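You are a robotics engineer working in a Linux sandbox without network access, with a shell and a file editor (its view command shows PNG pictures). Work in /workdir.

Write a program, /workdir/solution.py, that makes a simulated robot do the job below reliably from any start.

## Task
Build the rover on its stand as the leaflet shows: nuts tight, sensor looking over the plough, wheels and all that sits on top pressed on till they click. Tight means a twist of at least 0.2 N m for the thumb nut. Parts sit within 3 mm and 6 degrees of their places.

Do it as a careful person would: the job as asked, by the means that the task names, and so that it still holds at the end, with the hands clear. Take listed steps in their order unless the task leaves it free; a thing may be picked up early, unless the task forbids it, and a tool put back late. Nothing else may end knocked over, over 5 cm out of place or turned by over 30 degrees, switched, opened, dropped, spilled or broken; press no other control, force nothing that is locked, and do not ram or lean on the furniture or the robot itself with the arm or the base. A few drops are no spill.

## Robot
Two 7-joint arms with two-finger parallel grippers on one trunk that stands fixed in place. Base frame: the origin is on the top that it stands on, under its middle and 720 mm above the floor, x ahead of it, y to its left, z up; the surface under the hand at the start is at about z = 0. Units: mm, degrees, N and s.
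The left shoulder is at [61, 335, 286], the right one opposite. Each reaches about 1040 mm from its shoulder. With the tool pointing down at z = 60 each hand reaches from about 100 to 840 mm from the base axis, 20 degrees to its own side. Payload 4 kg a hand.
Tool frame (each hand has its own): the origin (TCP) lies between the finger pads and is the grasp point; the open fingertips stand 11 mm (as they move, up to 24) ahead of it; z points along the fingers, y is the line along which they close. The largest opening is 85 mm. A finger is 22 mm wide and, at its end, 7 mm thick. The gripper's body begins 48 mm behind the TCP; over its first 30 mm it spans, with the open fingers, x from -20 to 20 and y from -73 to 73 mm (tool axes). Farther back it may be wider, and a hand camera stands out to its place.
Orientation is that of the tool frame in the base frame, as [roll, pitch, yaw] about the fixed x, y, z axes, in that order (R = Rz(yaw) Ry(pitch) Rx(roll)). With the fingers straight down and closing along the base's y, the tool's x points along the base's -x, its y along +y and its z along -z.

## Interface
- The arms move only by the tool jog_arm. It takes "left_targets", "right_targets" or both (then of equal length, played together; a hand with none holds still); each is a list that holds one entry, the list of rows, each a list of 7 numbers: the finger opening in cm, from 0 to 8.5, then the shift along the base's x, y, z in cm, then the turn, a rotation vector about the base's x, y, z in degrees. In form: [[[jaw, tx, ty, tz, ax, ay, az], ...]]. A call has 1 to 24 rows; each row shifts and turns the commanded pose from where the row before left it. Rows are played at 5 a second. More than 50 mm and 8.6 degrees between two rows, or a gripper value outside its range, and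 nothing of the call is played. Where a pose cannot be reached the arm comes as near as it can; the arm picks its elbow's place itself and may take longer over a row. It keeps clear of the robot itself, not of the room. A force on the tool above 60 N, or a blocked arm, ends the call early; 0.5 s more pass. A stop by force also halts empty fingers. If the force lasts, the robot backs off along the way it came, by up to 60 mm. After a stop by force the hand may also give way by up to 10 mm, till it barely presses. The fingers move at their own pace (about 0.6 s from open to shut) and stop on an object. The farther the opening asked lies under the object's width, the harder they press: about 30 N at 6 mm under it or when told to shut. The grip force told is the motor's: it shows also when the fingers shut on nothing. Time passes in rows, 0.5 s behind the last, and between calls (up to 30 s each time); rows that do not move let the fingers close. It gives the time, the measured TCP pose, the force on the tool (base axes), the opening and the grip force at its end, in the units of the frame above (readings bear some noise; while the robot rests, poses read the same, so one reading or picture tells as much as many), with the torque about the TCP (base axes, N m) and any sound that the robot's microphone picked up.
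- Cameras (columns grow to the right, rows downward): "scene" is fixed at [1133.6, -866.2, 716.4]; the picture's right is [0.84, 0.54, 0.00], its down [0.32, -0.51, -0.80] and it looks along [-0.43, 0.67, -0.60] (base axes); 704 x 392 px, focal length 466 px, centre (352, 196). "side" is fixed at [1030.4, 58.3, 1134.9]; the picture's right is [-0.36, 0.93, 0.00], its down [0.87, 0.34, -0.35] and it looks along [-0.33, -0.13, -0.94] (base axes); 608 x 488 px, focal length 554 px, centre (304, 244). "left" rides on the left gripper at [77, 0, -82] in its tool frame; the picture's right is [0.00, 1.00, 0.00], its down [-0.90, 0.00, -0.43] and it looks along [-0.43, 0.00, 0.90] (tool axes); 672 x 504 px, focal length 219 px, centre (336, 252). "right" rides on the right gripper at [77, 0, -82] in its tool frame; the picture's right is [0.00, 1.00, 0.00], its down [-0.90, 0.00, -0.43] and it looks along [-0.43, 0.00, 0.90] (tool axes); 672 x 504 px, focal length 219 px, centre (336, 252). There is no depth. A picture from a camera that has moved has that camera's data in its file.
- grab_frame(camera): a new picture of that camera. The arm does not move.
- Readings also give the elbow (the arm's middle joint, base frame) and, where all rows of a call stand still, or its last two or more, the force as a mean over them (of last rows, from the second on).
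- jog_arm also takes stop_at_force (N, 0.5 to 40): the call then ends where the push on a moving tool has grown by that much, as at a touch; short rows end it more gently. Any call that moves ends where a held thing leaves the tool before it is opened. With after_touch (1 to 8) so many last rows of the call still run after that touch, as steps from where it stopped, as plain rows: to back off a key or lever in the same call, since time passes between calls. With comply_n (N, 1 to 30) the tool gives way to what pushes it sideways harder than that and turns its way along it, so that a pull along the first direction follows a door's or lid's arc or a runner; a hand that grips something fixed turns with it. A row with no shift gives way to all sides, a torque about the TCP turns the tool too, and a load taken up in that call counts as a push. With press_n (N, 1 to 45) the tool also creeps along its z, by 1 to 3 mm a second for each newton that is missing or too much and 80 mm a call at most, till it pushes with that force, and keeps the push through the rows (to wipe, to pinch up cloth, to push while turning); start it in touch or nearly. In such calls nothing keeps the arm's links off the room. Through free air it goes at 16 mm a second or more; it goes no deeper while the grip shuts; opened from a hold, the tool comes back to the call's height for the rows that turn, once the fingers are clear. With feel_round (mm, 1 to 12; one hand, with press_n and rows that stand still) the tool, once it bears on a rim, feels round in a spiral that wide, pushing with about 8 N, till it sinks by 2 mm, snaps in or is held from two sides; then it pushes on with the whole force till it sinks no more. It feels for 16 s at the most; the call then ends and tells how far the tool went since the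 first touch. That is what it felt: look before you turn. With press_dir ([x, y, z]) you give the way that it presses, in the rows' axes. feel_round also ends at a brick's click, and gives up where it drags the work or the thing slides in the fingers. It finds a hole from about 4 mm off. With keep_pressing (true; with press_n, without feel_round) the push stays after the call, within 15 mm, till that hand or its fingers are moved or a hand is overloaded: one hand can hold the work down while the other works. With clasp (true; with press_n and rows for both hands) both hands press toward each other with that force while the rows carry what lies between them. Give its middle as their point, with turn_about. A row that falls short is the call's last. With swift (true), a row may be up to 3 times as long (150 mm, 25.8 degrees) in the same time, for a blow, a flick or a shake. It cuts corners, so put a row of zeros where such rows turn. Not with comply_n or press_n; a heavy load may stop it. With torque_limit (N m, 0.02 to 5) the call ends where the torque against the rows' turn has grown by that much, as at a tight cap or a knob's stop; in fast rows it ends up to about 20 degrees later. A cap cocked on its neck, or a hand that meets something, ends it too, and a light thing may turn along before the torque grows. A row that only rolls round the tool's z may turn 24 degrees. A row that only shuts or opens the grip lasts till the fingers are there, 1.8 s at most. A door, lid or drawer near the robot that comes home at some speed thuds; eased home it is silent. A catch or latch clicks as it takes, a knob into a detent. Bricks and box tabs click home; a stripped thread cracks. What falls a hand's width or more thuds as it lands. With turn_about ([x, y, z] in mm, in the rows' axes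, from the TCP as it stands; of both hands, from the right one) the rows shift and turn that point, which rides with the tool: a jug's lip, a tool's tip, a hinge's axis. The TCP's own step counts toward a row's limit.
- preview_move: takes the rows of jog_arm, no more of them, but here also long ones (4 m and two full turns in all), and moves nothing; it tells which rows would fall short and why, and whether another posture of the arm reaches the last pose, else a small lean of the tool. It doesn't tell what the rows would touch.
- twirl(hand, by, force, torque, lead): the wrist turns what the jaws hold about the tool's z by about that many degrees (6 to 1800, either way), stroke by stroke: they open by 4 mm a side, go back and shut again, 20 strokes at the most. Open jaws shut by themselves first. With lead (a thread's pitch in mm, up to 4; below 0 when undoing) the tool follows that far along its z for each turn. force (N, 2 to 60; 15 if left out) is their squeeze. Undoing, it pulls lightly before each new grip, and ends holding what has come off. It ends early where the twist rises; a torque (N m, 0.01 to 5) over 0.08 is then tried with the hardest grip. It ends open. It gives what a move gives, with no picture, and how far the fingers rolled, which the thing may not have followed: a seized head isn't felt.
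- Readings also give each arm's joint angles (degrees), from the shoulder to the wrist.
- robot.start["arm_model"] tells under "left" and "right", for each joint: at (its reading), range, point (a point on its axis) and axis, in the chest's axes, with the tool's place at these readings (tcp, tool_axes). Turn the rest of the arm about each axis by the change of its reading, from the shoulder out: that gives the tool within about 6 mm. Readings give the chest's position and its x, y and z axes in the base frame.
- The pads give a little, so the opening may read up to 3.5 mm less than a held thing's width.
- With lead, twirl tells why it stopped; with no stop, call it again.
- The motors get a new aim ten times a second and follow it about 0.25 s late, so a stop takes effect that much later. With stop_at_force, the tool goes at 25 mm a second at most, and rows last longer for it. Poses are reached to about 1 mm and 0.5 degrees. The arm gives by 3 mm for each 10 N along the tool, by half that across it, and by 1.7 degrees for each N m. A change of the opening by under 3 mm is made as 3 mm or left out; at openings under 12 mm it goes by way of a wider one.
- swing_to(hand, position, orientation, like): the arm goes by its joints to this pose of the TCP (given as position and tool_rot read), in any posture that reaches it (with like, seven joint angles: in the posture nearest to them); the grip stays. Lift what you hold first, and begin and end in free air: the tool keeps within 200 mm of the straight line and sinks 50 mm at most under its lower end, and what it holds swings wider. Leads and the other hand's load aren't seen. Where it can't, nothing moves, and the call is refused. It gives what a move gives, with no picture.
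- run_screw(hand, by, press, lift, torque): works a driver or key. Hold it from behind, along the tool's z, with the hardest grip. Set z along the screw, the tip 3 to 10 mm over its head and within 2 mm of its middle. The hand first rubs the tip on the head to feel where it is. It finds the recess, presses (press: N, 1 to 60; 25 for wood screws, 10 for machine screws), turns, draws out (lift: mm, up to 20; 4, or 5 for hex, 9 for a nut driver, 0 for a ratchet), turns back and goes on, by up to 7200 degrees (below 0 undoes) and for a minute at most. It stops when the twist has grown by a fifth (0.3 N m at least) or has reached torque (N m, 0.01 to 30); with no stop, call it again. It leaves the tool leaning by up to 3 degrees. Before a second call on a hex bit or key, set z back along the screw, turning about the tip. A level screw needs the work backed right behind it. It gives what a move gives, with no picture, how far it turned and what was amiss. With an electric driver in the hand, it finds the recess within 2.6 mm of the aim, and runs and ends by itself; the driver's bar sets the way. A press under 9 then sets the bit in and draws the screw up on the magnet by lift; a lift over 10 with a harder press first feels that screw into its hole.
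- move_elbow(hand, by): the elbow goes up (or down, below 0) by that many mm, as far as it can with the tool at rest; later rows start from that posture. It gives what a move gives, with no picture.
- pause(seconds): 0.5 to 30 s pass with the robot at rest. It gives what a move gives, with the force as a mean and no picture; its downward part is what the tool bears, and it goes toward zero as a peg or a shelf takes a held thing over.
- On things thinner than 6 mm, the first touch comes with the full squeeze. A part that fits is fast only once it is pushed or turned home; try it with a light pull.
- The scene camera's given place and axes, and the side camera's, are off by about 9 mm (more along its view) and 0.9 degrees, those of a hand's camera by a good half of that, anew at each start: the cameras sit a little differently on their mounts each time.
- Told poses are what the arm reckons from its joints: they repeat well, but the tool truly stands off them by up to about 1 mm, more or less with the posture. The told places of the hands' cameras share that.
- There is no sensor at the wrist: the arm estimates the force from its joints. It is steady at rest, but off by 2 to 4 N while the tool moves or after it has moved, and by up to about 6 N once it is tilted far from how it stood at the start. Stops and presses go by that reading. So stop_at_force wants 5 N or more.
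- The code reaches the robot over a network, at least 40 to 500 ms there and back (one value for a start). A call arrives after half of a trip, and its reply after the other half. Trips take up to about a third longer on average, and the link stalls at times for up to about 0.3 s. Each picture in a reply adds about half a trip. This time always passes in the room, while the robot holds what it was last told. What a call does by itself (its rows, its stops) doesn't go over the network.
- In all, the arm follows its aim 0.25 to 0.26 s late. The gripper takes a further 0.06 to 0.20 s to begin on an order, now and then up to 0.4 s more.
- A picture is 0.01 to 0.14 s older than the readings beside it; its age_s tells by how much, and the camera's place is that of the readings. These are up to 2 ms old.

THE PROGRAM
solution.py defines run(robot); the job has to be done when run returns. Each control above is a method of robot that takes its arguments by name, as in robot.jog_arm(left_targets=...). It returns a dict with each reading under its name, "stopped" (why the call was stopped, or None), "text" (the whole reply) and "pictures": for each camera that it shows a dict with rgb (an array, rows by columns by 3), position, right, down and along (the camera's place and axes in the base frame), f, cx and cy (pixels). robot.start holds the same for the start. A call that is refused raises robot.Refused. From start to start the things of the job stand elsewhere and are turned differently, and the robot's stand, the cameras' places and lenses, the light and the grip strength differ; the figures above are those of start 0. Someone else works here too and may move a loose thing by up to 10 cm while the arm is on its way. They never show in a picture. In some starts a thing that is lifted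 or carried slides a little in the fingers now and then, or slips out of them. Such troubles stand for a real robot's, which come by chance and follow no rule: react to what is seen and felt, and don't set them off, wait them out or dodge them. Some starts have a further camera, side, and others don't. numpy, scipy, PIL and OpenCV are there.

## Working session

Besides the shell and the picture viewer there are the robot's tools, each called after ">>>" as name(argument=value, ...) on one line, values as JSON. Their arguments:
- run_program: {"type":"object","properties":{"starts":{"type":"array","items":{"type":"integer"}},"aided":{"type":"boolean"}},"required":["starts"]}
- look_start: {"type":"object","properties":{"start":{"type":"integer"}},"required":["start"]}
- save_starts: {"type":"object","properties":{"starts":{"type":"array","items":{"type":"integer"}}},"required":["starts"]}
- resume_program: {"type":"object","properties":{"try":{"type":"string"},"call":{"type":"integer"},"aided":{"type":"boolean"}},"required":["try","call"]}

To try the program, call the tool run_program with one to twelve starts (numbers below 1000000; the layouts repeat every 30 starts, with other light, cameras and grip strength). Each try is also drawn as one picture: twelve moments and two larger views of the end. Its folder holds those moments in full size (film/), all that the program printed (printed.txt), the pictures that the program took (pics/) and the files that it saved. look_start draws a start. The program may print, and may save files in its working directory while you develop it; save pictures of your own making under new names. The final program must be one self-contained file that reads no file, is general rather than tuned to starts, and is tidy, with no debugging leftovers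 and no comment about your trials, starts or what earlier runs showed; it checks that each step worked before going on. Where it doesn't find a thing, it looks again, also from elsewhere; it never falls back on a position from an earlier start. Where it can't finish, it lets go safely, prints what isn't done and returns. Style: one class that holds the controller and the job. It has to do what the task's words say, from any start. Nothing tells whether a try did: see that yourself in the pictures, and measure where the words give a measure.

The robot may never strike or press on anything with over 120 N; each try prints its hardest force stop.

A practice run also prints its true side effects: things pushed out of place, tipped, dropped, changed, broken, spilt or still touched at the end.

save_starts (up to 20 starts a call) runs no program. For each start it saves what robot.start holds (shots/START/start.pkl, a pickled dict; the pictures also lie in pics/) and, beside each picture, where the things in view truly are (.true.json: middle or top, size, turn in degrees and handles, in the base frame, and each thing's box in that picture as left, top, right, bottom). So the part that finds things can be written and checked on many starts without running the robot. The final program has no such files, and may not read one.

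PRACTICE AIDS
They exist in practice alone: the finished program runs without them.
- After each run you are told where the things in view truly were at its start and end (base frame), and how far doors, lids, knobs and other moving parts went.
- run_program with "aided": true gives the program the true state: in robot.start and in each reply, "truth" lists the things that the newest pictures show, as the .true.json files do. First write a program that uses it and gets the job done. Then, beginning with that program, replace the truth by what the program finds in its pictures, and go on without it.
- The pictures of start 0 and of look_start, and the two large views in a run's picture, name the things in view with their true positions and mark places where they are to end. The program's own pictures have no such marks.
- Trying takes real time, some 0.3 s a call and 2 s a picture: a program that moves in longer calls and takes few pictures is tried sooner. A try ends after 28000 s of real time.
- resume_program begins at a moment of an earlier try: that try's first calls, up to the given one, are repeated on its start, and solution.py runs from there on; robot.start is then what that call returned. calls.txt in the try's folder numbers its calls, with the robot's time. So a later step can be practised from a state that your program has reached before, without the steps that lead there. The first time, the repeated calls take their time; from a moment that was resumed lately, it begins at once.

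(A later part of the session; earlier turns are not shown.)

```bash
cd /workdir; cat src/s4_search.py
```

```text
def ramp(value, zero, one):
    return np.clip((value - zero) / (one - zero), 0, 1)


def tints_of(view):
    """For each pixel, how much it looks like each colour, with the table's wood as reference."""
    if not view.tints:
        r, g, b = cv2.split(np.log((view.image + 6) / (view.wood + 6)))
        light, red, blue = (r + g + b) / 3, r - g, b - g
        plain = ramp(red, 0.25, 0.12) * ramp(red, -0.5, -0.35) * ramp(blue, 0.7, 0.55)
        grey = plain * ramp(blue - red, 0.08, 0.22)
        black = plain * ramp(light - 0.4 * grey, -0.55, -0.9) * ramp(blue, -0.3, -0.05)
        view.tints.append(np.uint8(255 * np.dstack([
            np.maximum(black, ramp(light, -1.2, -1.8)), grey * ramp(light, -0.9, -0.5),
            ramp(blue, 0.35, 0.6), ramp(red, 0.15, 0.35) * ramp(blue + 0.5 * red, 0, 0.2),
            ramp(red, -0.2, -0.35) * ramp(blue, 0.35, 0.2),
            ramp(blue - 0.25 * light, -0.1, -0.3) * ramp(abs(red), 0.3, 0.2),
            np.maximum(grey, ramp(abs(light), 0.2, 0.5)), np.ones_like(light)])))
    return view.tints[0]


CELL, CEILING = 3.0, 129
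DOUBTFUL, FAIR, SURE, CERTAIN = 0.25, 0.33, 0.42, 0.55


def colour_space(views, middle, reach):
    """For each cell over a piece of the table, how much the views agree on each colour there."""
    low = np.r_[middle[:2] - reach, 0]
    counts = (np.r_[2 * (middle - low)[:2], CEILING] / CELL).astype(int)
    layers, shares = [], np.zeros((*counts[::-1], 8), "u1")
    for view in views:
        rows, columns = np.indices(view.open.shape)
        rays = unit(np.dstack([columns - view.centre[0], rows - view.centre[1],
                               np.full(rows.shape, view.focal)]))
        steepness = np.maximum(-rays @ view.pose[2, :3], 0) * min(1, 300 / view.pose[2, 3])
        lens = np.c_[np.eye(3, 2) * view.focal, [*view.centre, 1]]
        weighted = tints_of(view) * (view.open * steepness ** 2).astype("f4")[..., None]
        layers.append((lens @ (inv(view.pose) @ pose(low))[:3] * [CELL, CELL, CELL, 1],
                       [half.astype("u1") for half in np.dsplit(weighted, 2)]))
    for level in range(counts[2]):
        sums = np.zeros((2, counts[1], counts[0], 4), "f4")
        for (camera, halves), k in product(layers, range(2)):
            plane = np.c_[camera[:, :2], camera[:, 2] * level + camera[:, 3]]
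            sums[k] += cv2.warpPerspective(halves[k], plane, counts[:2].tolist(),
                                           flags=cv2.INTER_LINEAR | cv2.WARP_INVERSE_MAP)
        shares[level] = np.dstack(sums * (255 / (sums[1, :, :, 3:] + 25)))
    bare = (shares[0, :, :, :METAL].max(2) < 100) & (shares[0, :, :, ANY] > 80)
    table = np.zeros_like(bare)
    rows, columns = (np.flatnonzero(bare.mean(axis) > 0.1) for axis in (1, 0))
    if len(rows) and len(columns):
        table[rows[0]:rows[-1], columns[0]:columns[-1]] = True
    return Record(shares=shares, low=low, counts=counts, table=table)


def probes_of(shape, chance):
    """Points just inside and well outside of a shape's skin, picked by their chance."""
    chance = chance * (shape.colours != ANY)
    chance /= np.sqrt(np.bincount(shape.colours, chance) + 1e-9)[shape.colours]
    picks = np.searchsorted(np.cumsum(chance), np.arange(1, 131) * 0.618034 % 1 * chance.sum())
    outside = shape.points[picks] + 8 * shape.normals[picks]
    outside += 3 * unit(outside - shape.middle)
    free = distance_to(shape, outside) > 5
    every = np.r_[picks, picks[free]]
    return Record(points=np.vstack([shape.points[picks] - shape.normals[picks], outside[free]]),
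                  colours=shape.colours[every], normals=shape.normals[every],
                  weights=np.r_[np.full(130, 1 / 130), np.full(free.sum(), -0.7 / free.sum())])


def likely_poses(shape, space, frames, count):
    """Slides the shape over the table in each of these attitudes; gives the best matches."""
    nx, ny, nz = space.counts
    strides, shares, found = np.array([8, 8 * nx, 8 * nx * ny]), space.shares.ravel(), []
    colours = np.setdiff1d(shape.colours, [ANY, METAL])
    coloured = np.max([space.shares[..., c].max(0) for c in colours], 0) > 90
    rows, columns = np.nonzero(cv2.dilate(coloured.astype("u1"), np.ones((7, 7))) * space.table)
    for frame in frames:
        frame = pose(-carry(frame, shape.middle) * [1, 1, 0]) @ frame
        probes = probes_of(shape, np.clip(shape.normals @ frame[2, :3] + 0.35, 0, 1)
                           * (carry(frame, shape.points)[:, 2] < CEILING))
        cells, weights = np.round(carry(frame, probes.points) / CELL).astype(int), probes.weights
        cells[:, 2] = np.clip(cells[:, 2], 0, nz - 1)
        (x0, y0, _), (x1, y1, _) = -cells.min(0), space.counts - cells.max(0)
        inside = (columns >= x0) & (columns < x1) & (rows >= y0) & (rows < y1)
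        places, offsets = (8 * (rows * nx + columns))[inside], cells @ strides + probes.colours
        few = np.r_[:14, 130:140]
        places = places[np.argsort(-weights[few] @ shares[offsets[few, None] + places])[:1200]]
        merits = weights @ shares[offsets[:, None] + places] / 255
        shifts = space.low + CELL * np.c_[places // 8 % nx, places // 8 // nx, 0 * places]
        for _ in range(count if len(places) else 0):
            best = merits.argmax()
            found.append((merits[best], pose(shifts[best]) @ frame))
            merits[norm(shifts - shifts[best], axis=1) < 25] = -1
    return found


def colour_match(shape, frame, views):
    """The share of a shape's visible skin that has its colour in the views."""
    picks = np.flatnonzero(shape.colours != ANY)[::len(shape.points) // 400]
    right, shown = np.zeros(ANY), np.zeros(ANY)
    for view in views:
        seen = in_sight(view, shape, frame, shape.points[picks])
        tints = sample(tints_of(view), project(view, carry(frame, shape.points[picks])))
        tints = tints[np.arange(len(picks)), shape.colours[picks]] / 255
        right += np.bincount(shape.colours[picks], seen * tints, ANY)
        shown += np.bincount(shape.colours[picks], seen, ANY)
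    return (right / np.sqrt(shown + 1)).sum() / (np.sqrt(shown).sum() + 1)


def middle_of(thing):
    return carry(thing.pose, SHAPES[thing.kind].middle)


def lowest(shape, frame):
    return carry(frame, shape.corners)[:, 2].min()


def resting(shape, attitude, lift=0):
    return shifted(attitude, (lift - lowest(shape, attitude)) * UP)


def overlap(thing, other):
    """The share of a thing that lies inside another."""
    own, others = SHAPES[thing.kind], SHAPES[other.kind]
    if norm(middle_of(thing) - middle_of(other)) > own.radius + others.radius:
        return 0
    gaps = distance_to(others, carry(inv(other.pose) @ thing.pose, own.cloud))
    return np.mean(gaps < (-1 if other.kind == "chassis" else 1))


def nearest_views(views, point, count=4):
    showing = [v for v in views if sample(v.open, project(v, point[None]))[0]]
    return sorted(showing, key=lambda v: norm(v.pose[:3, 3] - point))[:count]


def sighting(kind, frame, views, freedom, **options):
    """A thing as it is measured near a likely pose, with how well it matches (0 to 1)."""
    frame, edges = fit(SHAPES[kind], frame, views, freedom, **options)
    colours = colour_match(SHAPES[kind], frame, views)
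    return Record(kind=kind, pose=frame, edges=edges, match=edges * min(1, 0.2 + 1.2 * colours),
                  lost=False)


def best_of(sightings):
    return max(sightings, key=lambda thing: thing.match)


def levelled(frame):
    """The pose, with an axis that is all but upright set upright."""
    axis = frame[:3, abs(frame[2, :3]).argmax()]
    lean = np.degrees(np.cross(axis * np.sign(axis[2]), UP))
    return turned(frame, lean) if norm(lean) < 4 else frame


def twist_between(kind, one, other):
    """The angle between poses of a thing, given the turns that leave its look the same."""
    alike = PARTS[kind].alike if kind in PARTS and not PARTS[kind].marked else UPRIGHT[None]
    traces = np.einsum("...ij,kji->...k", one[:3, :3].T @ other[..., :3, :3], alike[:, :3, :3])
    return np.degrees(np.arccos(np.clip((traces.max(-1) - 1) / 2, -1, 1)))


def tilts_from_rests(kind, frame):
    """By how many degrees a part at a pose is tipped out of each of its rests."""
    ups = (frame @ PARTS[kind].alike)[:, 2, :3]
    return [angle_between(ups, rest[2, :3]).min() for rest in PARTS[kind].rests]


def nearest_rest(thing):
    return PARTS[thing.kind].rests[np.argmin(tilts_from_rests(thing.kind, thing.pose))]


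@lru_cache(maxsize=None)
def attitudes(kind):
    """For each way in which a part can lie on the table or in its rack, its possible headings."""
    shape, traits, groups = SHAPES[kind], PARTS[kind], []
    headings = turns("z", 12 if shape.radius < 25 else 24 if shape.radius < 60 else 48)
    racked = [resting(shape, UPRIGHT, traits.racked)] if traits.racked else []
    for rest in racked + [resting(shape, attitude) for attitude in traits.rests]:
        repeats = sum(twist_between(kind, rest, heading @ rest) < 1 for heading in headings)
        groups.append([heading @ rest for heading in headings[:len(headings) // repeats]])
    return groups


def clashes(thing, others):
    return any(overlap(thing, other) + overlap(other, thing) > 0.25 for other in others)


def likeliest(sightings, known):
    """Of some sightings, the best that leave room for each other and for the known things."""
    found = []
    for thing in sorted(sightings, key=lambda t: -t.match):
        if thing.match > DOUBTFUL and not clashes(thing, known + found):
            found.append(altered(thing, pose=levelled(thing.pose)))
    return found


def search(kind, groups, space, views, known, count=1, freedom=(5, 5, 1, 2, 2, 9)):
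    """Finds up to so many things of a kind that aren't among the known ones."""
    def near(things, reach):
        return [t for t in things if norm(middle_of(t) - middle_of(guess)) < reach]

    shape, tried, found, places = SHAPES[kind], [], [], 0
    guesses = [Record(kind=kind, pose=frame, merit=merit, rest=rest)
               for rest, frames in enumerate(groups)
               for merit, frame in likely_poses(shape, space, frames, count + 2) if merit > 0.08]
    for guess in sorted(guesses, key=lambda g: -g.merit):
        around = near(tried, shape.radius)
        rivals = [t for t in around if t.rest == guess.rest]
        if around:
            share, most = (0.6, 4) if best_of(around).match > SURE else (0.5, 9)
            worth = guess.merit > share * around[0].merit and len(rivals) < most and all(
                twist_between(kind, t.pose, guess.pose) > 600 / shape.radius
                for t in near(rivals, 10))
        else:
            worth = places < 2 * count + 5 and sum(t.match > SURE for t in found) < count
        if not worth or clashes(guess, known):
            continue
        showing = nearest_views(views, middle_of(guess))
        if showing:
            places += not around
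            tried.append(altered(guess, **vars(sighting(kind, guess.pose, showing, freedom))))
            found = likeliest(tried, known)
    return found[:count]


def colour_merits(probes, space, frames):
    """How well a shape's probes suit the colours, for each of many poses."""
    points = frames[:, :3, :3] @ probes.points.T + frames[:, :3, 3:]
    cells = np.round((points.swapaxes(1, 2) - space.low) / CELL).astype(int)
    x, y, z = np.moveaxis(cells.clip(0, space.counts - 1), 2, 0)
    shares, upward = space.shares[z, y, x, probes.colours] / 255, frames[:, 2, :3] @ probes.normals.T
    inner = np.clip(upward + 0.5, 0.05, 1) * (probes.weights > 0)
    outer = (1.05 - abs(upward)) * (probes.weights < 0)
    return np.average(shares ** 2, 1, inner) - 0.7 * np.average(shares ** 2, 1, outer)


def tumbled_poses(kind, space, count):
    """Different poses, in any attitude and at any height, that suit the colours."""
    shape, rng = SHAPES[kind], np.random.default_rng(0)
    probes = probes_of(shape, np.ones(len(shape.points)))
    frames = []
    for colour in np.setdiff1d(probes.colours, [METAL]):
        odds = np.cumsum((space.shares[..., colour] * space.table / 255) ** 6)
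        cells = np.searchsorted(odds, rng.random(5000) * odds[-1])
        cells = np.transpose(np.unravel_index(cells, space.counts[::-1]))[:, ::-1]
        anchors = rng.choice(shape.points[shape.colours == colour], 5000)
        turn = Rotation.from_quat(rng.normal(size=(5000, 4)))
        frames.append(motion(np.c_[space.low + CELL * cells - turn.apply(anchors),
                                   turn.as_rotvec(degrees=True)]))
    frames, middle = np.vstack(frames), pose(shape.middle)
    for spread, survivors in ((6, 60), (5, 50), (4, 40), (3, 30), (2, 30), (1, 30), (0, count)):
        sunk = (frames[:, 2, :3] @ shape.corners.T).min(1) + frames[:, 2, 3]
        frames[:, 2, 3] -= np.minimum(sunk, 0)
        merits, places, kept = colour_merits(probes, space, frames), frames @ middle[:, 3], []
        for _ in range(survivors):
            best = merits.argmax()
            kept.append(frames[best])
            merits[(norm(places - places[best], axis=1) < shape.radius / 2 + 5)
                   & (twist_between(kind, frames[best], frames) < 30)] = -1
        steps = rng.normal(size=(survivors, 100, 6)) * np.repeat([1, 80 / shape.radius], 3)
        steps *= np.linspace(0, spread, 100)[:, None]
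        frames = np.vstack(np.array(kept)[:, None] @ middle @ motion(steps) @ inv(middle))
    return kept


def search_tumbled(kind, space, views, known):
    """Sightings of a part that may lean on something or lie on top of it, the best first."""
    def same(one, other):
        return norm((one - other) @ middle[:, 3]) < 8 and twist_between(kind, one, other) < 16

    def sightings(frames, shift):
        freedom = np.repeat([shift, 90 * shift / shape.radius], 3)
        for frame in frames:
            showing = nearest_views(views, carry(frame, shape.middle))
            seen = showing and sighting(kind, frame, showing, freedom)
            if seen and lowest(shape, seen.pose) > -4 and not clashes(seen, known):
                yield seen

    shape, middle = SHAPES[kind], pose(SHAPES[kind].middle)
    tried = tumbled_poses(kind, space, 20)
    found = list(sightings(tried, 5))
    for _ in range(3 if found else 0):
        found.sort(key=lambda t: -t.match)
        found += sightings([t.pose for t in found[:5]], 3)
        start, count = best_of(found).pose @ middle, len(tried)
        for axis, angle in product("xyz", (180, 90, -90, 40, -40, 135, -135)):
            frame = start @ pose(**{axis: angle}) @ inv(middle)
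            if not any(same(frame, other) for other in tried):
                tried.append(shifted(frame, max(0, -lowest(shape, frame)) * UP))
        found += sightings(tried[count:], 5)
    return sorted(found, key=lambda t: -t.match)


def mount_error(shape, frame, views):
    """How a hand camera sits off its told place, from several views of one standing thing."""
    def placed(x):
        return frame @ pose((x[6], x[7], 0), z=x[8])

    def mounted(view, x):
        return altered(view, pose=view.told @ motion(x))

    def errors(x):
        return np.concatenate([m.weights * misses(m, placed(x), mounted(m.view, x))
                               for m in matches] + [x[:6] * [1, 1, 0.5, 9, 9, 9]])

    x = np.zeros(9)
    for freedom, reach in (((14, 14, 14, 0.7, 0.7, 4), 14), ((8, 8, 6, 0.5, 0.5, 2), 9),
                           ((3, 3, 3, 0.3, 0.3, 1), 3)):
        fits = [(view, *fit(shape, placed(x), [view], freedom, (reach, 3, 2, 1.5)))
                for view in views]
        bar = max([0.25] + [0.65 * share for _, _, share in fits])
        matches = [match_edges(view, seen, *outline_of(shape, seen, view), 1.5)
                   for view, seen, share in fits if share > bar]
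        x = least_squares(errors, x, loss="soft_l1").x
        views = [mounted(view, x) for view in views]
    return motion(x) if len(matches) >= 4 else None


def find_chassis(views):
    """Roughly where the chassis stands, by its colours alone."""
    space = colour_space(views, np.array([600, 0, 0]), (330, 600))
    guesses = likely_poses(SHAPES["chassis"], space, turns("z", 90), 1)
    return max(guesses, key=lambda guess: guess[0])[1] if guesses else None


def find_leaflet(views, chassis):
    """The leaflet's easel behind the chassis, in a list."""
    shape = SHAPES["leaflet"]
    space = altered(colour_space(views, chassis.pose[:3, 3] - [270, 0, 0], (250, 400)), table=1)
    guesses = likely_poses(shape, space, [pose(z=angle) for angle in range(-30, 31, 3)], 1)
    rough = [sighting("leaflet", frame, views, (12, 12, 0, 0, 0, 4))
             for _, frame in sorted(guesses, key=lambda guess: -guess[0])[:5]]
    slid = [sighting("leaflet", best_of(rough).pose @ pose((0, y, 0)), views, (6, 12, 0, 0, 0, 2))
            for y in range(-160, 161, 20) if rough]
    return sorted(slid, key=lambda t: -t.match * colour_match(shape, t.pose, views) ** 2)[:1]
```

```bash
cd /workdir; cat src/s5_plan.py
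```

```text
# ---------------------------------------------------------------------------------- planning

HANDS = {"left": 1, "right": -1}
OTHER = {"left": "right", "right": "left"}
LINKS = (420.8, 314.3, 309.5)
WIDE, HOVER, STEEPEST, DEAREST = 85, 75, 62, 100
TILTS = (0, -12, 12, -24, 24, -33, 33, -40, 40, -47, 47, -54, 54, -61, 61)


def pointing_down(at, yaw):
    return pose(at, z=yaw, y=180)


def shoulder_of(hand):
    return np.array([60, 330 * HANDS[hand], 285.8])


def parking(hand):
    return pointing_down((310, 385 * HANDS[hand], 450), 90 * HANDS[hand])


def senses_of(hand):
    side = HANDS[hand]
    return np.array([-side, 1, side, 1, side, 1, side])


def wrist_of(hand, tool):
    """The wrist, from the shoulder."""
    return carry(tool, -LINKS[2] * UP) - shoulder_of(hand)


def lean_of(tool):
    return angle_between(tool[:3, 2], -UP)


def upright(tool, share=1):
    """The tool, with a share of its lean taken out."""
    return turned(tool, share * lean_of(tool) * unit(np.cross(tool[:3, 2], -UP)))


def joints_for(hand, tool):
    """The joint angles that give a tool pose with the elbow at its highest, or None."""
    upper, fore, _ = LINKS
    wrist = wrist_of(hand, tool)
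    if not 270 < norm(wrist) < 724 or wrist[0] < 70:
        return None
    bend = np.arccos((wrist @ wrist - upper ** 2 - fore ** 2) / (2 * upper * fore))
    dip = np.arccos(unit(wrist)[2]) - np.arctan2(fore * np.sin(bend), upper + fore * np.cos(bend))
    heading, dip, bend = np.degrees([np.arctan2(wrist[1], wrist[0]), dip, bend])
    rest = pose(y=-dip - bend, z=-heading) @ tool
    twist = np.degrees(np.arctan(rest[1, 2] / (rest[0, 2] + 1e-9)))
    rest = pose(z=-twist) @ rest
    nod, roll = np.degrees(np.arctan2([rest[0, 2], -rest[1, 0]], [rest[2, 2], -rest[1, 1]]))
    if abs(nod) > 112 or abs(roll) > 165 or abs(nod) < 12:
        return None
    return senses_of(hand) * [heading, dip, 0, bend, twist, nod, roll]


def arm_of(hand, joints):
    """Points along an arm, and its tool's pose."""
    angles, frame, points = senses_of(hand) * joints, pose(shoulder_of(hand)), []
    for k, length in enumerate(LINKS):
        frame = frame @ pose(z=angles[2 * k], y=angles[2 * k + 1]) @ pose(length * UP)
        points.append(carry(frame, np.outer(np.arange(-9, 1) * length / 10, UP)))
    return np.vstack(points), frame @ pose(z=angles[6] + 180)


def room_of(things, shunned=()):
    """What the arms have to keep clear of, and the tool poses that they had better not use."""
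    cloud = np.vstack([carry(t.pose, SHAPES[t.kind].cloud) for t in things] + [np.empty((0, 3))])
    middle = sum(t.pose[1, 3] for t in things if t.kind == "chassis")
    return Record(things=things, cloud=cloud, tall=cloud[cloud[:, 2] > 110][::2], known={},
                  sides=(min(middle - 660, -400), max(middle + 660, 400)), shunned=shunned,
                  arms={hand: arm_of(hand, joints_for(hand, parking(hand)))[0] for hand in HANDS})


def gap_to(shape, points, reach=40):
    near = ((points > shape.corners.min(0) - reach) & (points < shape.corners.max(0) + reach))
    return distance_to(shape, points[near.all(1)]).min(initial=reach)


def swept(points, direction, lengths):
    return np.vstack([points + length * direction for length in lengths])


def arm_margins(room, hand, points):
    """By how much an arm clears tall things, the other arm and the room beside the table."""
    return [cdist(points[:-2], room.tall).min(initial=999) - 62,
            cdist(points, room.arms[OTHER[hand]]).min() - 210,
            points[:, 1].min() - room.sides[0], room.sides[1] - points[:, 1].max()]


def reach_for(room, hand, tool):
    """The posture in which a hand works at a tool pose, with its cost; or None."""
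    postures = [joints_for(hand, shifted(tool, HOVER * way)) for way in (0, UP, -tool[:3, 2])]
    if any(joints is None for joints in postures) or np.ptp(postures, axis=0).max() > 80:
        return None
    joints = postures[0]
    margin = np.min([arm_margins(room, hand, arm_of(hand, each)[0]) for each in postures[::2]])
    cost = (5 * ramp(norm(wrist_of(hand, tool)), 680, 724) + 2 * ramp(abs(joints[5]), 25, 12)
            + 10 * ramp(margin, 35, 0) ** 2
            + 9 * sum(norm((tool - other) * [50, 50, 50, 1]) < 12 for other in room.shunned))
    return Record(joints=joints, cost=cost) if margin > 0 else None


def fingers_for(room, tool, width):
    """The opening and the sideways shift with which the fingers best get to a grip; or None."""
    def gap_of(opening, shift, points):
        hand = gripper(round(opening))
        floor = lowest(hand, tool @ pose((0, shift, 0)))
        return gap_to(hand, points - [0, shift, 0], 6) if floor > 1 else -1

    points, choices = carry(inv(tool), room.cloud), []
    points = points[(abs(points[:, :2]) < 130).all(1)]
    shut = gap_of(width, 0, swept(points, -tool[2, :3], (0, 10, 25, 45)))
    points = swept(points, UP, (0, 8, 20, 45))
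    for spare, shift in ((16, 0), (10, 0), (6, 0), (8, 3), (8, -3)) if shut > 0 else ():
        opening = max(12, width + spare)
        gap = min(shut, gap_of(opening, shift, points)) if opening <= WIDE else 0
        cost = 8 * ramp(gap, 5, 0) ** 2 + 6 * ramp(spare / 2 - abs(shift), 7, 0) ** 2
        if gap > 0:
            choices.append(Record(opening=opening, shift=shift, cost=cost))
    return cheapest(choices)


def cheapest(choices):
    return min(filter(None, choices), key=lambda choice: choice.cost, default=None)


def access(room, hand, tool, width):
    """How a hand gets to a grip and away from it, with the cost; or None."""
    key = (np.round(tool, 2) + 0.0).tobytes()
    if (key, hand) not in room.known:
        room.known[key, hand] = reach_for(room, hand, tool)
    arm = room.known[key, hand]
    if arm and (key, width) not in room.known:
        room.known[key, width] = fingers_for(room, tool, width)
    fingers = arm and room.known[key, width]
    return fingers and altered(fingers, joints=arm.joints, cost=arm.cost + fingers.cost)


def tilted(frame, tilt, width, bite):
    """The tool that leans about a frame's y, with its fingertips past the origin by the bite."""
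    sine, cosine = -np.sin(np.radians(tilt)), np.cos(np.radians(tilt))
    x = 11 * np.clip(sine / 0.6, -1, 1) - bite * sine
    z = fingertip(width) - (bite - (11 * np.sign(sine) - x) * sine) / cosine
    return frame @ pose(y=tilt) @ pose((-x, 0, -z))


def grips_for(thing):
    """The ways to take a thing from above as it lies.

    In the thing's own frame, aim is the tool before the fingers close and frame the tool after.
    """
    traits, own, tried = PARTS[thing.kind], inv(thing.pose), []
    for turn, spot, side in product(traits.alike, traits.holds, SIDES):
        frame = thing.pose @ turn @ spot.frame
        closing, down = side * frame[:3, 0], unit(frame[:3, 0] * frame[2, 0] - UP)
        frame[:3, :3] = np.c_[np.cross(closing, down), closing, down]
        key = (np.round(frame + spot.bite, 2) + 0.0).tobytes()
        if abs(closing[2]) > 0.65 or key in tried:
            continue
        tried.append(key)
        for tilt, skew in product(TILTS, spot.skews):
            aim, tool = (tilted(frame @ pose(z=angle), tilt, spot.width,
                                min(spot.bite, frame[2, 3] - 2)) for angle in (skew, 0))
            across = (spot.width + 26 * abs(np.sin(np.radians(skew)))) / np.cos(np.radians(skew))
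            cost = spot.cost + (lean_of(aim) / 16) ** 2 + 4 * abs(closing[2]) + abs(skew) / 3
            if lean_of(aim) < STEEPEST and across < WIDE - 6:
                yield Record(aim=own @ aim, frame=own @ tool, across=across, width=spot.width,
                             cost=cost)


def suits(room, thing, grip):
    """Whether the hand gets to a grip past the rest of the part, and that has room to turn."""
    shape = SHAPES[thing.kind]
    points = swept(carry(inv(grip.aim), shape.cloud), UP, (0, 10, 25, 45))
    around = carry(grip.frame @ inv(thing.pose @ grip.aim), room.cloud)
    return (gap_to(gripper(round(grip.across + 5)), points) > 0.5
            and (grip.across == grip.width or gap_to(shape, around) > 3))


def plan_move(room, thing, goal, fair_lean=16, limit=DEAREST):
    """The cheapest way to bring a thing to a pose in one grip, or None."""
    best, ends = None, goal @ PARTS[thing.kind].alike
    for grip in sorted(grips_for(thing), key=lambda g: g.cost):
        leans = np.degrees(np.arccos(-(ends @ grip.frame)[:, 2, 2].clip(-1, 1)))
        costs = np.where(leans < STEEPEST, grip.cost + (leans / fair_lean) ** 2, np.inf)
        for hand in HANDS if costs.min() < limit else ():
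            take = access(room, hand, thing.pose @ grip.aim, grip.across)
            for k in np.argsort(costs) if take and suits(room, thing, grip) else ():
                if costs[k] + take.cost >= limit:
                    break
                put = access(room, hand, ends[k] @ grip.frame, grip.width)
                if put:
                    cost = costs[k] + take.cost + put.cost + max(abs(put.joints - take.joints)) / 70
                    if cost < limit:
                        limit = cost
                        best = Record(thing=thing, hand=hand, grip=grip, take=take, put=put,
                                      goal=ends[k], seat=None, cost=cost)
    return best


def grippable(room, thing):
    return plan_move(room, thing, thing.pose)


def plan_drag(room, thing):
    """A way to slide a thing, with shut fingers on its top, to where it can be gripped."""
    shape, slides, plans = SHAPES[thing.kind], [], []
    for length, heading in product((35, 70), turns("z", 8)):
        path = [shifted(thing.pose, way * heading[:3, 0]) for way in np.linspace(0, length, 6)]
        gaps = [gap_to(shape, carry(inv(frame), room.cloud)) for frame in path]
        if min(gaps[1:]) >= min(gaps[0], 4):
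            then = grippable(room, altered(thing, pose=path[-1]))
            slides.append(then and Record(goal=path[-1], cost=then.cost + length / 20))
    skin = carry(thing.pose, shape.points)
    top = skin[skin[:, 2] > skin[:, 2].max() - 1]
    top = top[np.argsort(norm(top - middle_of(thing), axis=1))][::len(top) // 8 + 1]
    for slide in sorted(filter(None, slides), key=lambda s: s.cost):
        for point, yaw, tilt, hand in product(top, range(0, 360, 45), (0, -24, 24, -40, 40), HANDS):
            aim = inv(thing.pose) @ tilted(pointing_down(point, yaw), tilt, 0, 0)
            take = access(room, hand, thing.pose @ aim, 0)
            put = take and access(room, hand, slide.goal @ aim, 0)
            if put:
                cost = take.cost + put.cost + (tilt / 16) ** 2 + norm(point - top[0]) / 5
                plans.append(Record(thing=thing, hand=hand, grip=Record(aim=aim, width=0),
                                    take=altered(take, opening=0), goal=slide.goal, cost=cost))
        if plans:
            break
    return cheapest(plans)


def crowds(other, kind, frames, margin):
    """Whether a thing comes nearer than the margin to a part in any of these poses."""
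    shape, cloud = SHAPES[kind], carry(other.pose, SHAPES[other.kind].cloud)
    return any(gap_to(shape, carry(inv(frame), cloud), margin + 1) < margin for frame in frames)
```

```bash
cd /workdir; sed -n 1,345p src/s6_job.py
```

```text
# --------------------------------------------------------------------------------------- job

# Where a hand looks from: x, y outward from the chassis, z and yaw.
SURVEY = [(470, 380, 230, 20), (560, 170, 240, 50), (660, 20, 220, 90), (740, 170, 220, 135),
          (640, 340, 240, 170), (480, 400, 230, 110)]
EASIEST_FIRST = ("battery", "deck", "controller", "clamp", "wheel", "mast", "sensor", "motor",
                 "nut", "plough")
SPARE_MOVES, FIRM = 14, 33
MOUNTED = "mounted"


class RoverBuilder:
    """The controller and the job. A step that goes wrong raises RuntimeError."""

    def __init__(self, robot):
        self.robot, self.state = robot, robot.start
        self.hand, self.opening = "right", WIDE
        self.mounts = {hand: np.eye(4) for hand in HANDS}
        self.chassis = self.load = None
        self.fixtures, self.loose, self.built, self.shunned = [], [], [], []
        self.rover = SHAPES["chassis"]
        self.clicked = False

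    # ---- moving

    def call(self, control, **arguments):
        """Runs a control, notes a click or the loss of the load, and gives why it stopped."""
        self.state = getattr(self.robot, control)(**arguments)
        self.clicked |= any(sound in str(self.state.get("heard")) for sound in ("snap", "click"))
        if self.load and self.reading("width") < 0.4 * self.load.width:
            lost, self.load = self.load, None
            lost.thing.pose, lost.thing.lost = self.tool() @ lost.frame, True
            raise RuntimeError(f"the {lost.thing.kind} slipped out of the fingers")
        return self.state["stopped"]

    def reading(self, name, hand=None):
        return np.array(self.state[f"{hand or self.hand}_{name}"], float)

    def tool(self, hand=None):
        roll, pitch, yaw = self.reading("tool_rot", hand)
        return pose(self.reading("position", hand), z=yaw, y=pitch, x=roll)

    def play(self, step, count, **options):
        row = [self.opening / 10, *map(float, step)]
        for done in range(0, count, 24):
            rows = {f"{self.hand}_targets": [[row] * min(24, count - done)]}
            if self.call("jog_arm", **rows, **options):
                break
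        return self.state["stopped"]

    def jog(self, goal, pace=30, **options):
        """Moves the tool in a straight line, by so many mm a row; gives why it stopped early."""
        tool = self.tool()
        shift, turn = goal[:3, 3] - tool[:3, 3], turn_of(goal @ inv(tool))
        count = int(max(norm(shift) / pace, norm(turn) / 5)) + 1
        return self.play(np.r_[shift / 10, turn] / count, count, **options)

    def move(self, goal, **options):
        if self.jog(goal, **options):
            raise RuntimeError(f"the {self.hand} hand met something on its way")

    def ease(self, goal):
        """Moves slowly, feeling for anything in the way; a single touch may be a false reading."""
        if self.jog(goal, pace=4.5, stop_at_force=9):
            self.move(goal, pace=3, stop_at_force=9)

    def settle(self, goal):
        for _ in range(3):
            error = inv(self.tool()) @ goal
            if norm(error[:3, 3]) > 0.25 or norm(turn_of(error)) > 0.4:
                self.move(goal, pace=10)

    def open_to(self, opening, shift=0):
        self.opening = float(min(opening, WIDE))
        self.play(np.r_[self.tool()[:3, 1] * shift / 10, 0, 0, 0], 1)

    def things(self, but=()):
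        every = ([self.chassis] if self.chassis else []) + self.fixtures + self.built + self.loose
        return [t for t in every if not t.lost and all(t is not other for other in but)]

    def raised(self, tool, height):
        """A tool pose lifted to a height at least, and drawn in as far as the arm needs."""
        tool = shifted(tool, max(0, height - tool[2, 3]) * UP)
        wrist = wrist_of(self.hand, tool)
        excess = norm(wrist[:2]) - np.sqrt(723 ** 2 - wrist[2] ** 2)
        return shifted(tool, -max(excess, 0) * unit(wrist * [1, 1, 0]))

    def margins(self, room, joints):
        """By how much hand and load, and then the arm, clear everything in a posture."""
        points, tool = arm_of(self.hand, joints)
        bodies = [(gripper(round(float(self.reading("width")))), tool)]
        if self.load:
            bodies.append((SHAPES[self.load.thing.kind], tool @ self.load.frame))
        gap = min(min(gap_to(shape, carry(inv(frame), room.cloud), 25) - 20,
                      lowest(shape, frame) - 75) for shape, frame in bodies)
        return np.r_[gap, arm_margins(room, self.hand, points)]

    def route_to(self, goal):
        """The lowest swing to a pose that clears everything, or all but does; else None."""
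        room, routes = room_of(self.things([self.load and self.load.thing])), []
        idle = OTHER[self.hand]
        room.arms[idle] = arm_of(idle, self.reading("joint angles", idle))[0]
        now, usual = self.reading("joint angles"), joints_for(self.hand, self.tool())
        granted = np.r_[0, np.minimum(self.margins(room, now)[1:], 0)]
        for height in (0, 120, 150, 180, 220, 270, 330, 400):
            ends = [self.raised(frame, height) for frame in (self.tool(), goal)]
            first, last = (joints_for(self.hand, frame) for frame in ends)
            if last is None:
                continue
            steady = first is not None and usual is not None and max(abs(first - usual)) < 60
            first = now + first - usual if steady else now
            path = np.linspace(first, last, int(max(abs(last - first)) / 3) + 2)
            margin = np.min([self.margins(room, joints) - granted for joints in path])
            routes.append(Record(ends=ends, path=path, cost=round(-margin)))
            if margin >= 0:
                break
        return cheapest(route for route in routes if route.cost < 15)

    def swing(self, route):
        """Rises and swings along a route; where the swing is refused, the tool traces it."""
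        start, goal = route.ends
        if norm(start - self.tool()) > 1:
            self.move(start)
        angles = Rotation.from_matrix(goal[:3, :3]).as_euler("xyz", degrees=True)
        try:
            self.call("swing_to", hand=self.hand, position=goal[:3, 3].tolist(),
                      orientation=angles.tolist(), like=route.path[-1].tolist())
        except self.robot.Refused:
            for joints in route.path[::-5][::-1]:
                self.move(arm_of(self.hand, joints)[1])
        if norm((goal - self.tool()) * [100, 100, 100, 1]) > 15:
            raise RuntimeError(f"the {self.hand} arm fell short in its swing")

    def travel(self, goal):
        """Brings the hand to a pose, or above it as far as the things on the way demand."""
        route = self.route_to(goal)
        if not route:
            self.jog(upright(self.raised(self.tool(), 300), 0.3))
            self.jog(self.raised(upright(self.tool()), 300))
            route = self.route_to(goal)
        if not route:
            raise RuntimeError(f"the {self.hand} hand can't get there")
        self.swing(route)

    def use(self, hand):
        """Goes on with this hand, once the other is out of its way."""
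        if hand != self.hand:
            self.park()
            self.hand = hand

    def park(self):
        self.travel(parking(self.hand))
        if self.opening < WIDE:
            self.open_to(WIDE)

    # ---- looking

    def look(self):
        picture = self.robot.grab_frame(camera=self.hand)["pictures"][self.hand]
        return view_of(picture, self.mounts[self.hand], self.tool(), float(self.reading("width")))

    def look_from(self, spots):
        """Views from those of some places and yaws that the hand reaches, leaning if it must."""
        room, views = room_of(self.things()), []
        for at, yaw in spots:
            outward = unit(np.cross(at - shoulder_of(self.hand), UP))
            for rise, lean in product((0, 60), range(0, 41, 10)):
                tool = turned(pointing_down(at + rise * UP, yaw), lean * outward)
                joints = joints_for(self.hand, tool)
                clear = joints is not None and self.margins(room, joints).min() >= 0
                route = clear and self.route_to(tool)
                if route:
                    self.swing(route)
                    views.append(self.look())
                    break
        return views

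    def survey(self, middle, rise):
        """Each hand's views of its half of the table."""
        views = {}
        for hand in (self.hand, OTHER[self.hand]):
            self.use(hand)
            side = HANDS[hand]
            views[hand] = self.look_from([((x - rise, middle + side * y, z + rise), side * yaw)
                                          for x, y, z, yaw in SURVEY])
        return views

    def take_stock(self):
        """Finds the chassis, calibrates the hand cameras on it and finds all other things."""
        views = [view_of(picture, np.eye(4), self.tool(name), WIDE) if name in HANDS
                 else view_of(picture) for name, picture in self.state["pictures"].items()]
        rough = find_chassis(views)
        self.use(OTHER[self.hand])
        for rise in (0, 25, -15):
            seen = self.survey(0 if rough is None else rough[1, 3], rise)
            rough, views = find_chassis(seen["left"] + seen["right"]), []
            if rough is None:
                continue
            mounts = {hand: mount_error(self.rover, rough, nearest_views(own, rough[:3, 3], 6))
                      for hand, own in seen.items()}
            if all(mount is not None for mount in mounts.values()):
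                break
        else:
            raise RuntimeError("the chassis wasn't found")
        self.mounts = mounts
        views = [altered(v, pose=v.told @ mounts[hand]) for hand in HANDS for v in seen[hand]]
        showing = nearest_views(views, rough[:3, 3], 10)
        self.chassis = best_of(sighting("chassis", rough @ turn, showing, (9, 9, 0, 0, 0, 4))
                               for turn in turns("z", 2))
        views = [without(view, [self.chassis]) for view in views]
        middle = self.chassis.pose[:3, 3]
        self.fixtures = find_leaflet(views, self.chassis)
        views = [without(view, self.fixtures) for view in views]
        space = colour_space(views, middle, (400, 680))
        for kind in EASIEST_FIRST:
            self.loose += search(kind, attitudes(kind), space, views, self.things(),
                                 len(PARTS[kind].seats))
        others = [t for t in self.things() if t.kind != "plough"]
        self.fixtures += search("plough rack", [turns("z", 48)], space, views, others, 1,
                                (5, 5, 0, 0, 0, 6))
        for thing in self.loose:
            if thing.kind in ("motor", "wheel", "mast") and thing.pose[2, 2] > 0.95:
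                heading = np.degrees(np.arctan2(-thing.pose[0, 1], thing.pose[1, 1]))
                self.fixtures.append(altered(thing, kind=f"{thing.kind} rack",
                                             pose=pose(thing.pose[:3, 3] * [1, 1, 0], z=heading)))

    def missing(self, kind):
        return len(PARTS[kind].seats) - sum(thing.kind == kind for thing in self.things())

    def screens(self, *but):
        """The things that are known well enough to tell what they hide."""
        return [t for t in self.things(but) if "rack" not in t.kind]

    def spot(self, kind, frame, views, *but):
        """A sighting of a part near a pose at which it is expected, in a list."""
        showing = [altered(view, screens=self.screens(*but))
                   for view in nearest_views(views, carry(frame, SHAPES[kind].middle))]
        return [sighting(kind, frame, showing, (3, 3, 1.5, 2, 2, 4))] if showing else []

    def review(self, views, middle, reach, trusted):
        """Checks the loose parts within reach of a point, and searches there for missing ones.

        A part that isn't surely seen counts as lost, but marks where to look more closely;
        within the trusted distance a fair sighting will do.
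        """
        for thing in self.loose:
            if not thing.lost and all(abs(middle_of(thing) - middle)[:2] < reach):
                for seen in self.spot(thing.kind, thing.pose, views, thing):
                    thing.pose, thing.lost = levelled(seen.pose), seen.match < FAIR
        views = [without(v, [t for t in self.fixtures if t.kind == "leaflet"]) for v in views]
        for kind in filter(self.missing, EASIEST_FIRST):
            known = self.screens()
            rest = [unexplained(altered(view, screens=known), known) for view in views]
            space = colour_space(rest, middle, np.add(reach, 80))
            found = search(kind, attitudes(kind), space, rest, known, self.missing(kind))
            found += [altered(t, match=0.88 * t.match)
                      for t in search_tumbled(kind, space, rest, known)]
            for seat in self.free_seats(kind):
                found += [t for t in self.spot(kind, self.chassis.pose @ seat, rest)
                          if t.match > SURE]
            for thing in likeliest(found, [])[:self.missing(kind)]:
                near = norm((middle_of(thing) - middle)[:2]) < trusted
                self.loose.append(altered(thing, lost=thing.match < (FAIR if near else CERTAIN)))
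        self.loose = [t for t in self.loose if not t.lost or self.missing(t.kind)]

    def look_around(self, point, height):
        """Views of a place from all sides."""
        if norm((point - shoulder_of(self.hand))[:2]) > 650:
            self.use("left" if point[1] > 0 else "right")
        self.open_to(WIDE)
        yaws = HANDS[self.hand] * np.array([35, 120, 205, 290])
        places = [carry(pointing_down((*point[:2], height), yaw), (50, 0, 0)) for yaw in yaws]
        return self.look_from(zip(np.maximum(places, [380, -np.inf, 0]), yaws))

    def recover_missing(self, kind):
        """Looks for missing parts where they were last or seem to be, and all over the table."""
        middle, visited = self.chassis.pose[:3, 3], []
        for rise in (None, 0, 30):
            if rise is not None and self.missing(kind):
                seen = self.survey(middle[1], rise)
                self.review(seen["left"] + seen["right"], middle, (330, 600), 0)
            for _ in range(3):
                hints = [middle_of(t) * [1, 1, 0] for t in self.loose if t.lost and t.kind == kind]
                for hint in [h for h in hints if all(norm(h - v) > 60 for v in visited)][-1:]:
                    visited.append(hint)
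                    self.review(self.look_around(hint, 140), hint, (150, 150), 70)
        self.loose = [t for t in self.loose if not t.lost or t.kind != kind]

    def measure_load(self, view):
        """Finds how the load sits in the fingers, also where it has slid."""
        load, tool = self.load, self.tool()
        kind, frame = load.thing.kind, tool @ load.frame
        seen = sighting(kind, frame, [view], (4, 1, 0.7, 0.7, 2, 0.7), axes=tool)
        slid = sighting(kind, frame, [view], (9, 1, 9, 1, 14, 1), axes=tool,
                        reaches=(16, 6, 2.5, 2, 1.5))
        if slid.match > seen.match + 0.08:
            seen = slid
        load.frame, load.thing.pose = inv(tool) @ seen.pose, seen.pose

    def measure_seat(self, goal):
        """Where a pose on the chassis lies for this hand, by one picture of load and rover."""
        view = self.look()
        self.measure_load(altered(view, screens=[self.chassis] + self.built))
        frame, share = fit(self.rover, self.chassis.pose, [without(view, [self.load.thing], 2)],
                           (3, 3, 2, 0.5, 0.5, 1.2), (7, 2.5, 2, 1.5))
        self.load.goal = frame @ inv(self.chassis.pose) @ goal if share > DOUBTFUL else goal
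        return self.load.goal

    def is_seated(self, thing, views):
        """Whether the views show a mounted part in its seat; one that is fast can't be off a bit."""
        frame, _ = fit(self.rover, self.chassis.pose, views, (4, 4, 3, 1.5, 1, 1.5))
        change = frame @ inv(self.chassis.pose)
        screens = [altered(t, pose=change @ t.pose) for t in self.screens(thing)]
        wanted, scope = altered(thing, pose=change @ thing.pose), 2.5 if thing.fast else 1
        seen = sighting(thing.kind, wanted.pose, [altered(view, screens=screens) for view in views],
                        (2, 2, 2, 3, 3, 3), reaches=(4, 2.5, 2, 1.5))
        return (seen.match > (DOUBTFUL if thing.fast else FAIR)
                and twist_between(thing.kind, seen.pose, wanted.pose) < 6 * scope
                and norm(middle_of(seen) - middle_of(wanted)) < 3 * scope)

    def note_built(self, things):
        self.built = things
        self.rover = shape_of(SHAPES["chassis"].prisms + [
            altered(p, corners=carry(inv(self.chassis.pose) @ thing.pose, p.corners))
            for thing in things for p in SHAPES[thing.kind].prisms], 8)

    def confirm(self, thing, views):
        """Checks a mounted part, in doubt from all sides; one that is amiss counts as lost."""
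        if not (self.is_seated(thing, views)
                or self.is_seated(thing, self.look_around(middle_of(thing), 190))):
            self.note_built([t for t in self.built if t is not thing])
            self.loose.append(altered(thing, lost=True))
            raise RuntimeError(f"the {thing.kind} doesn't sit in its place")

    # ---- handling

    def approach(self, plan):
        """Looks at a part from close by and brings the fingers over it; gives the tool's aim."""
        thing = plan.thing
        self.use(plan.hand)
        hover = thing.pose @ plan.grip.aim @ pose(-HOVER * UP)
        self.travel(hover)
        self.opening = WIDE
        self.move(hover)
        view = altered(self.look(), screens=self.screens(thing))
```

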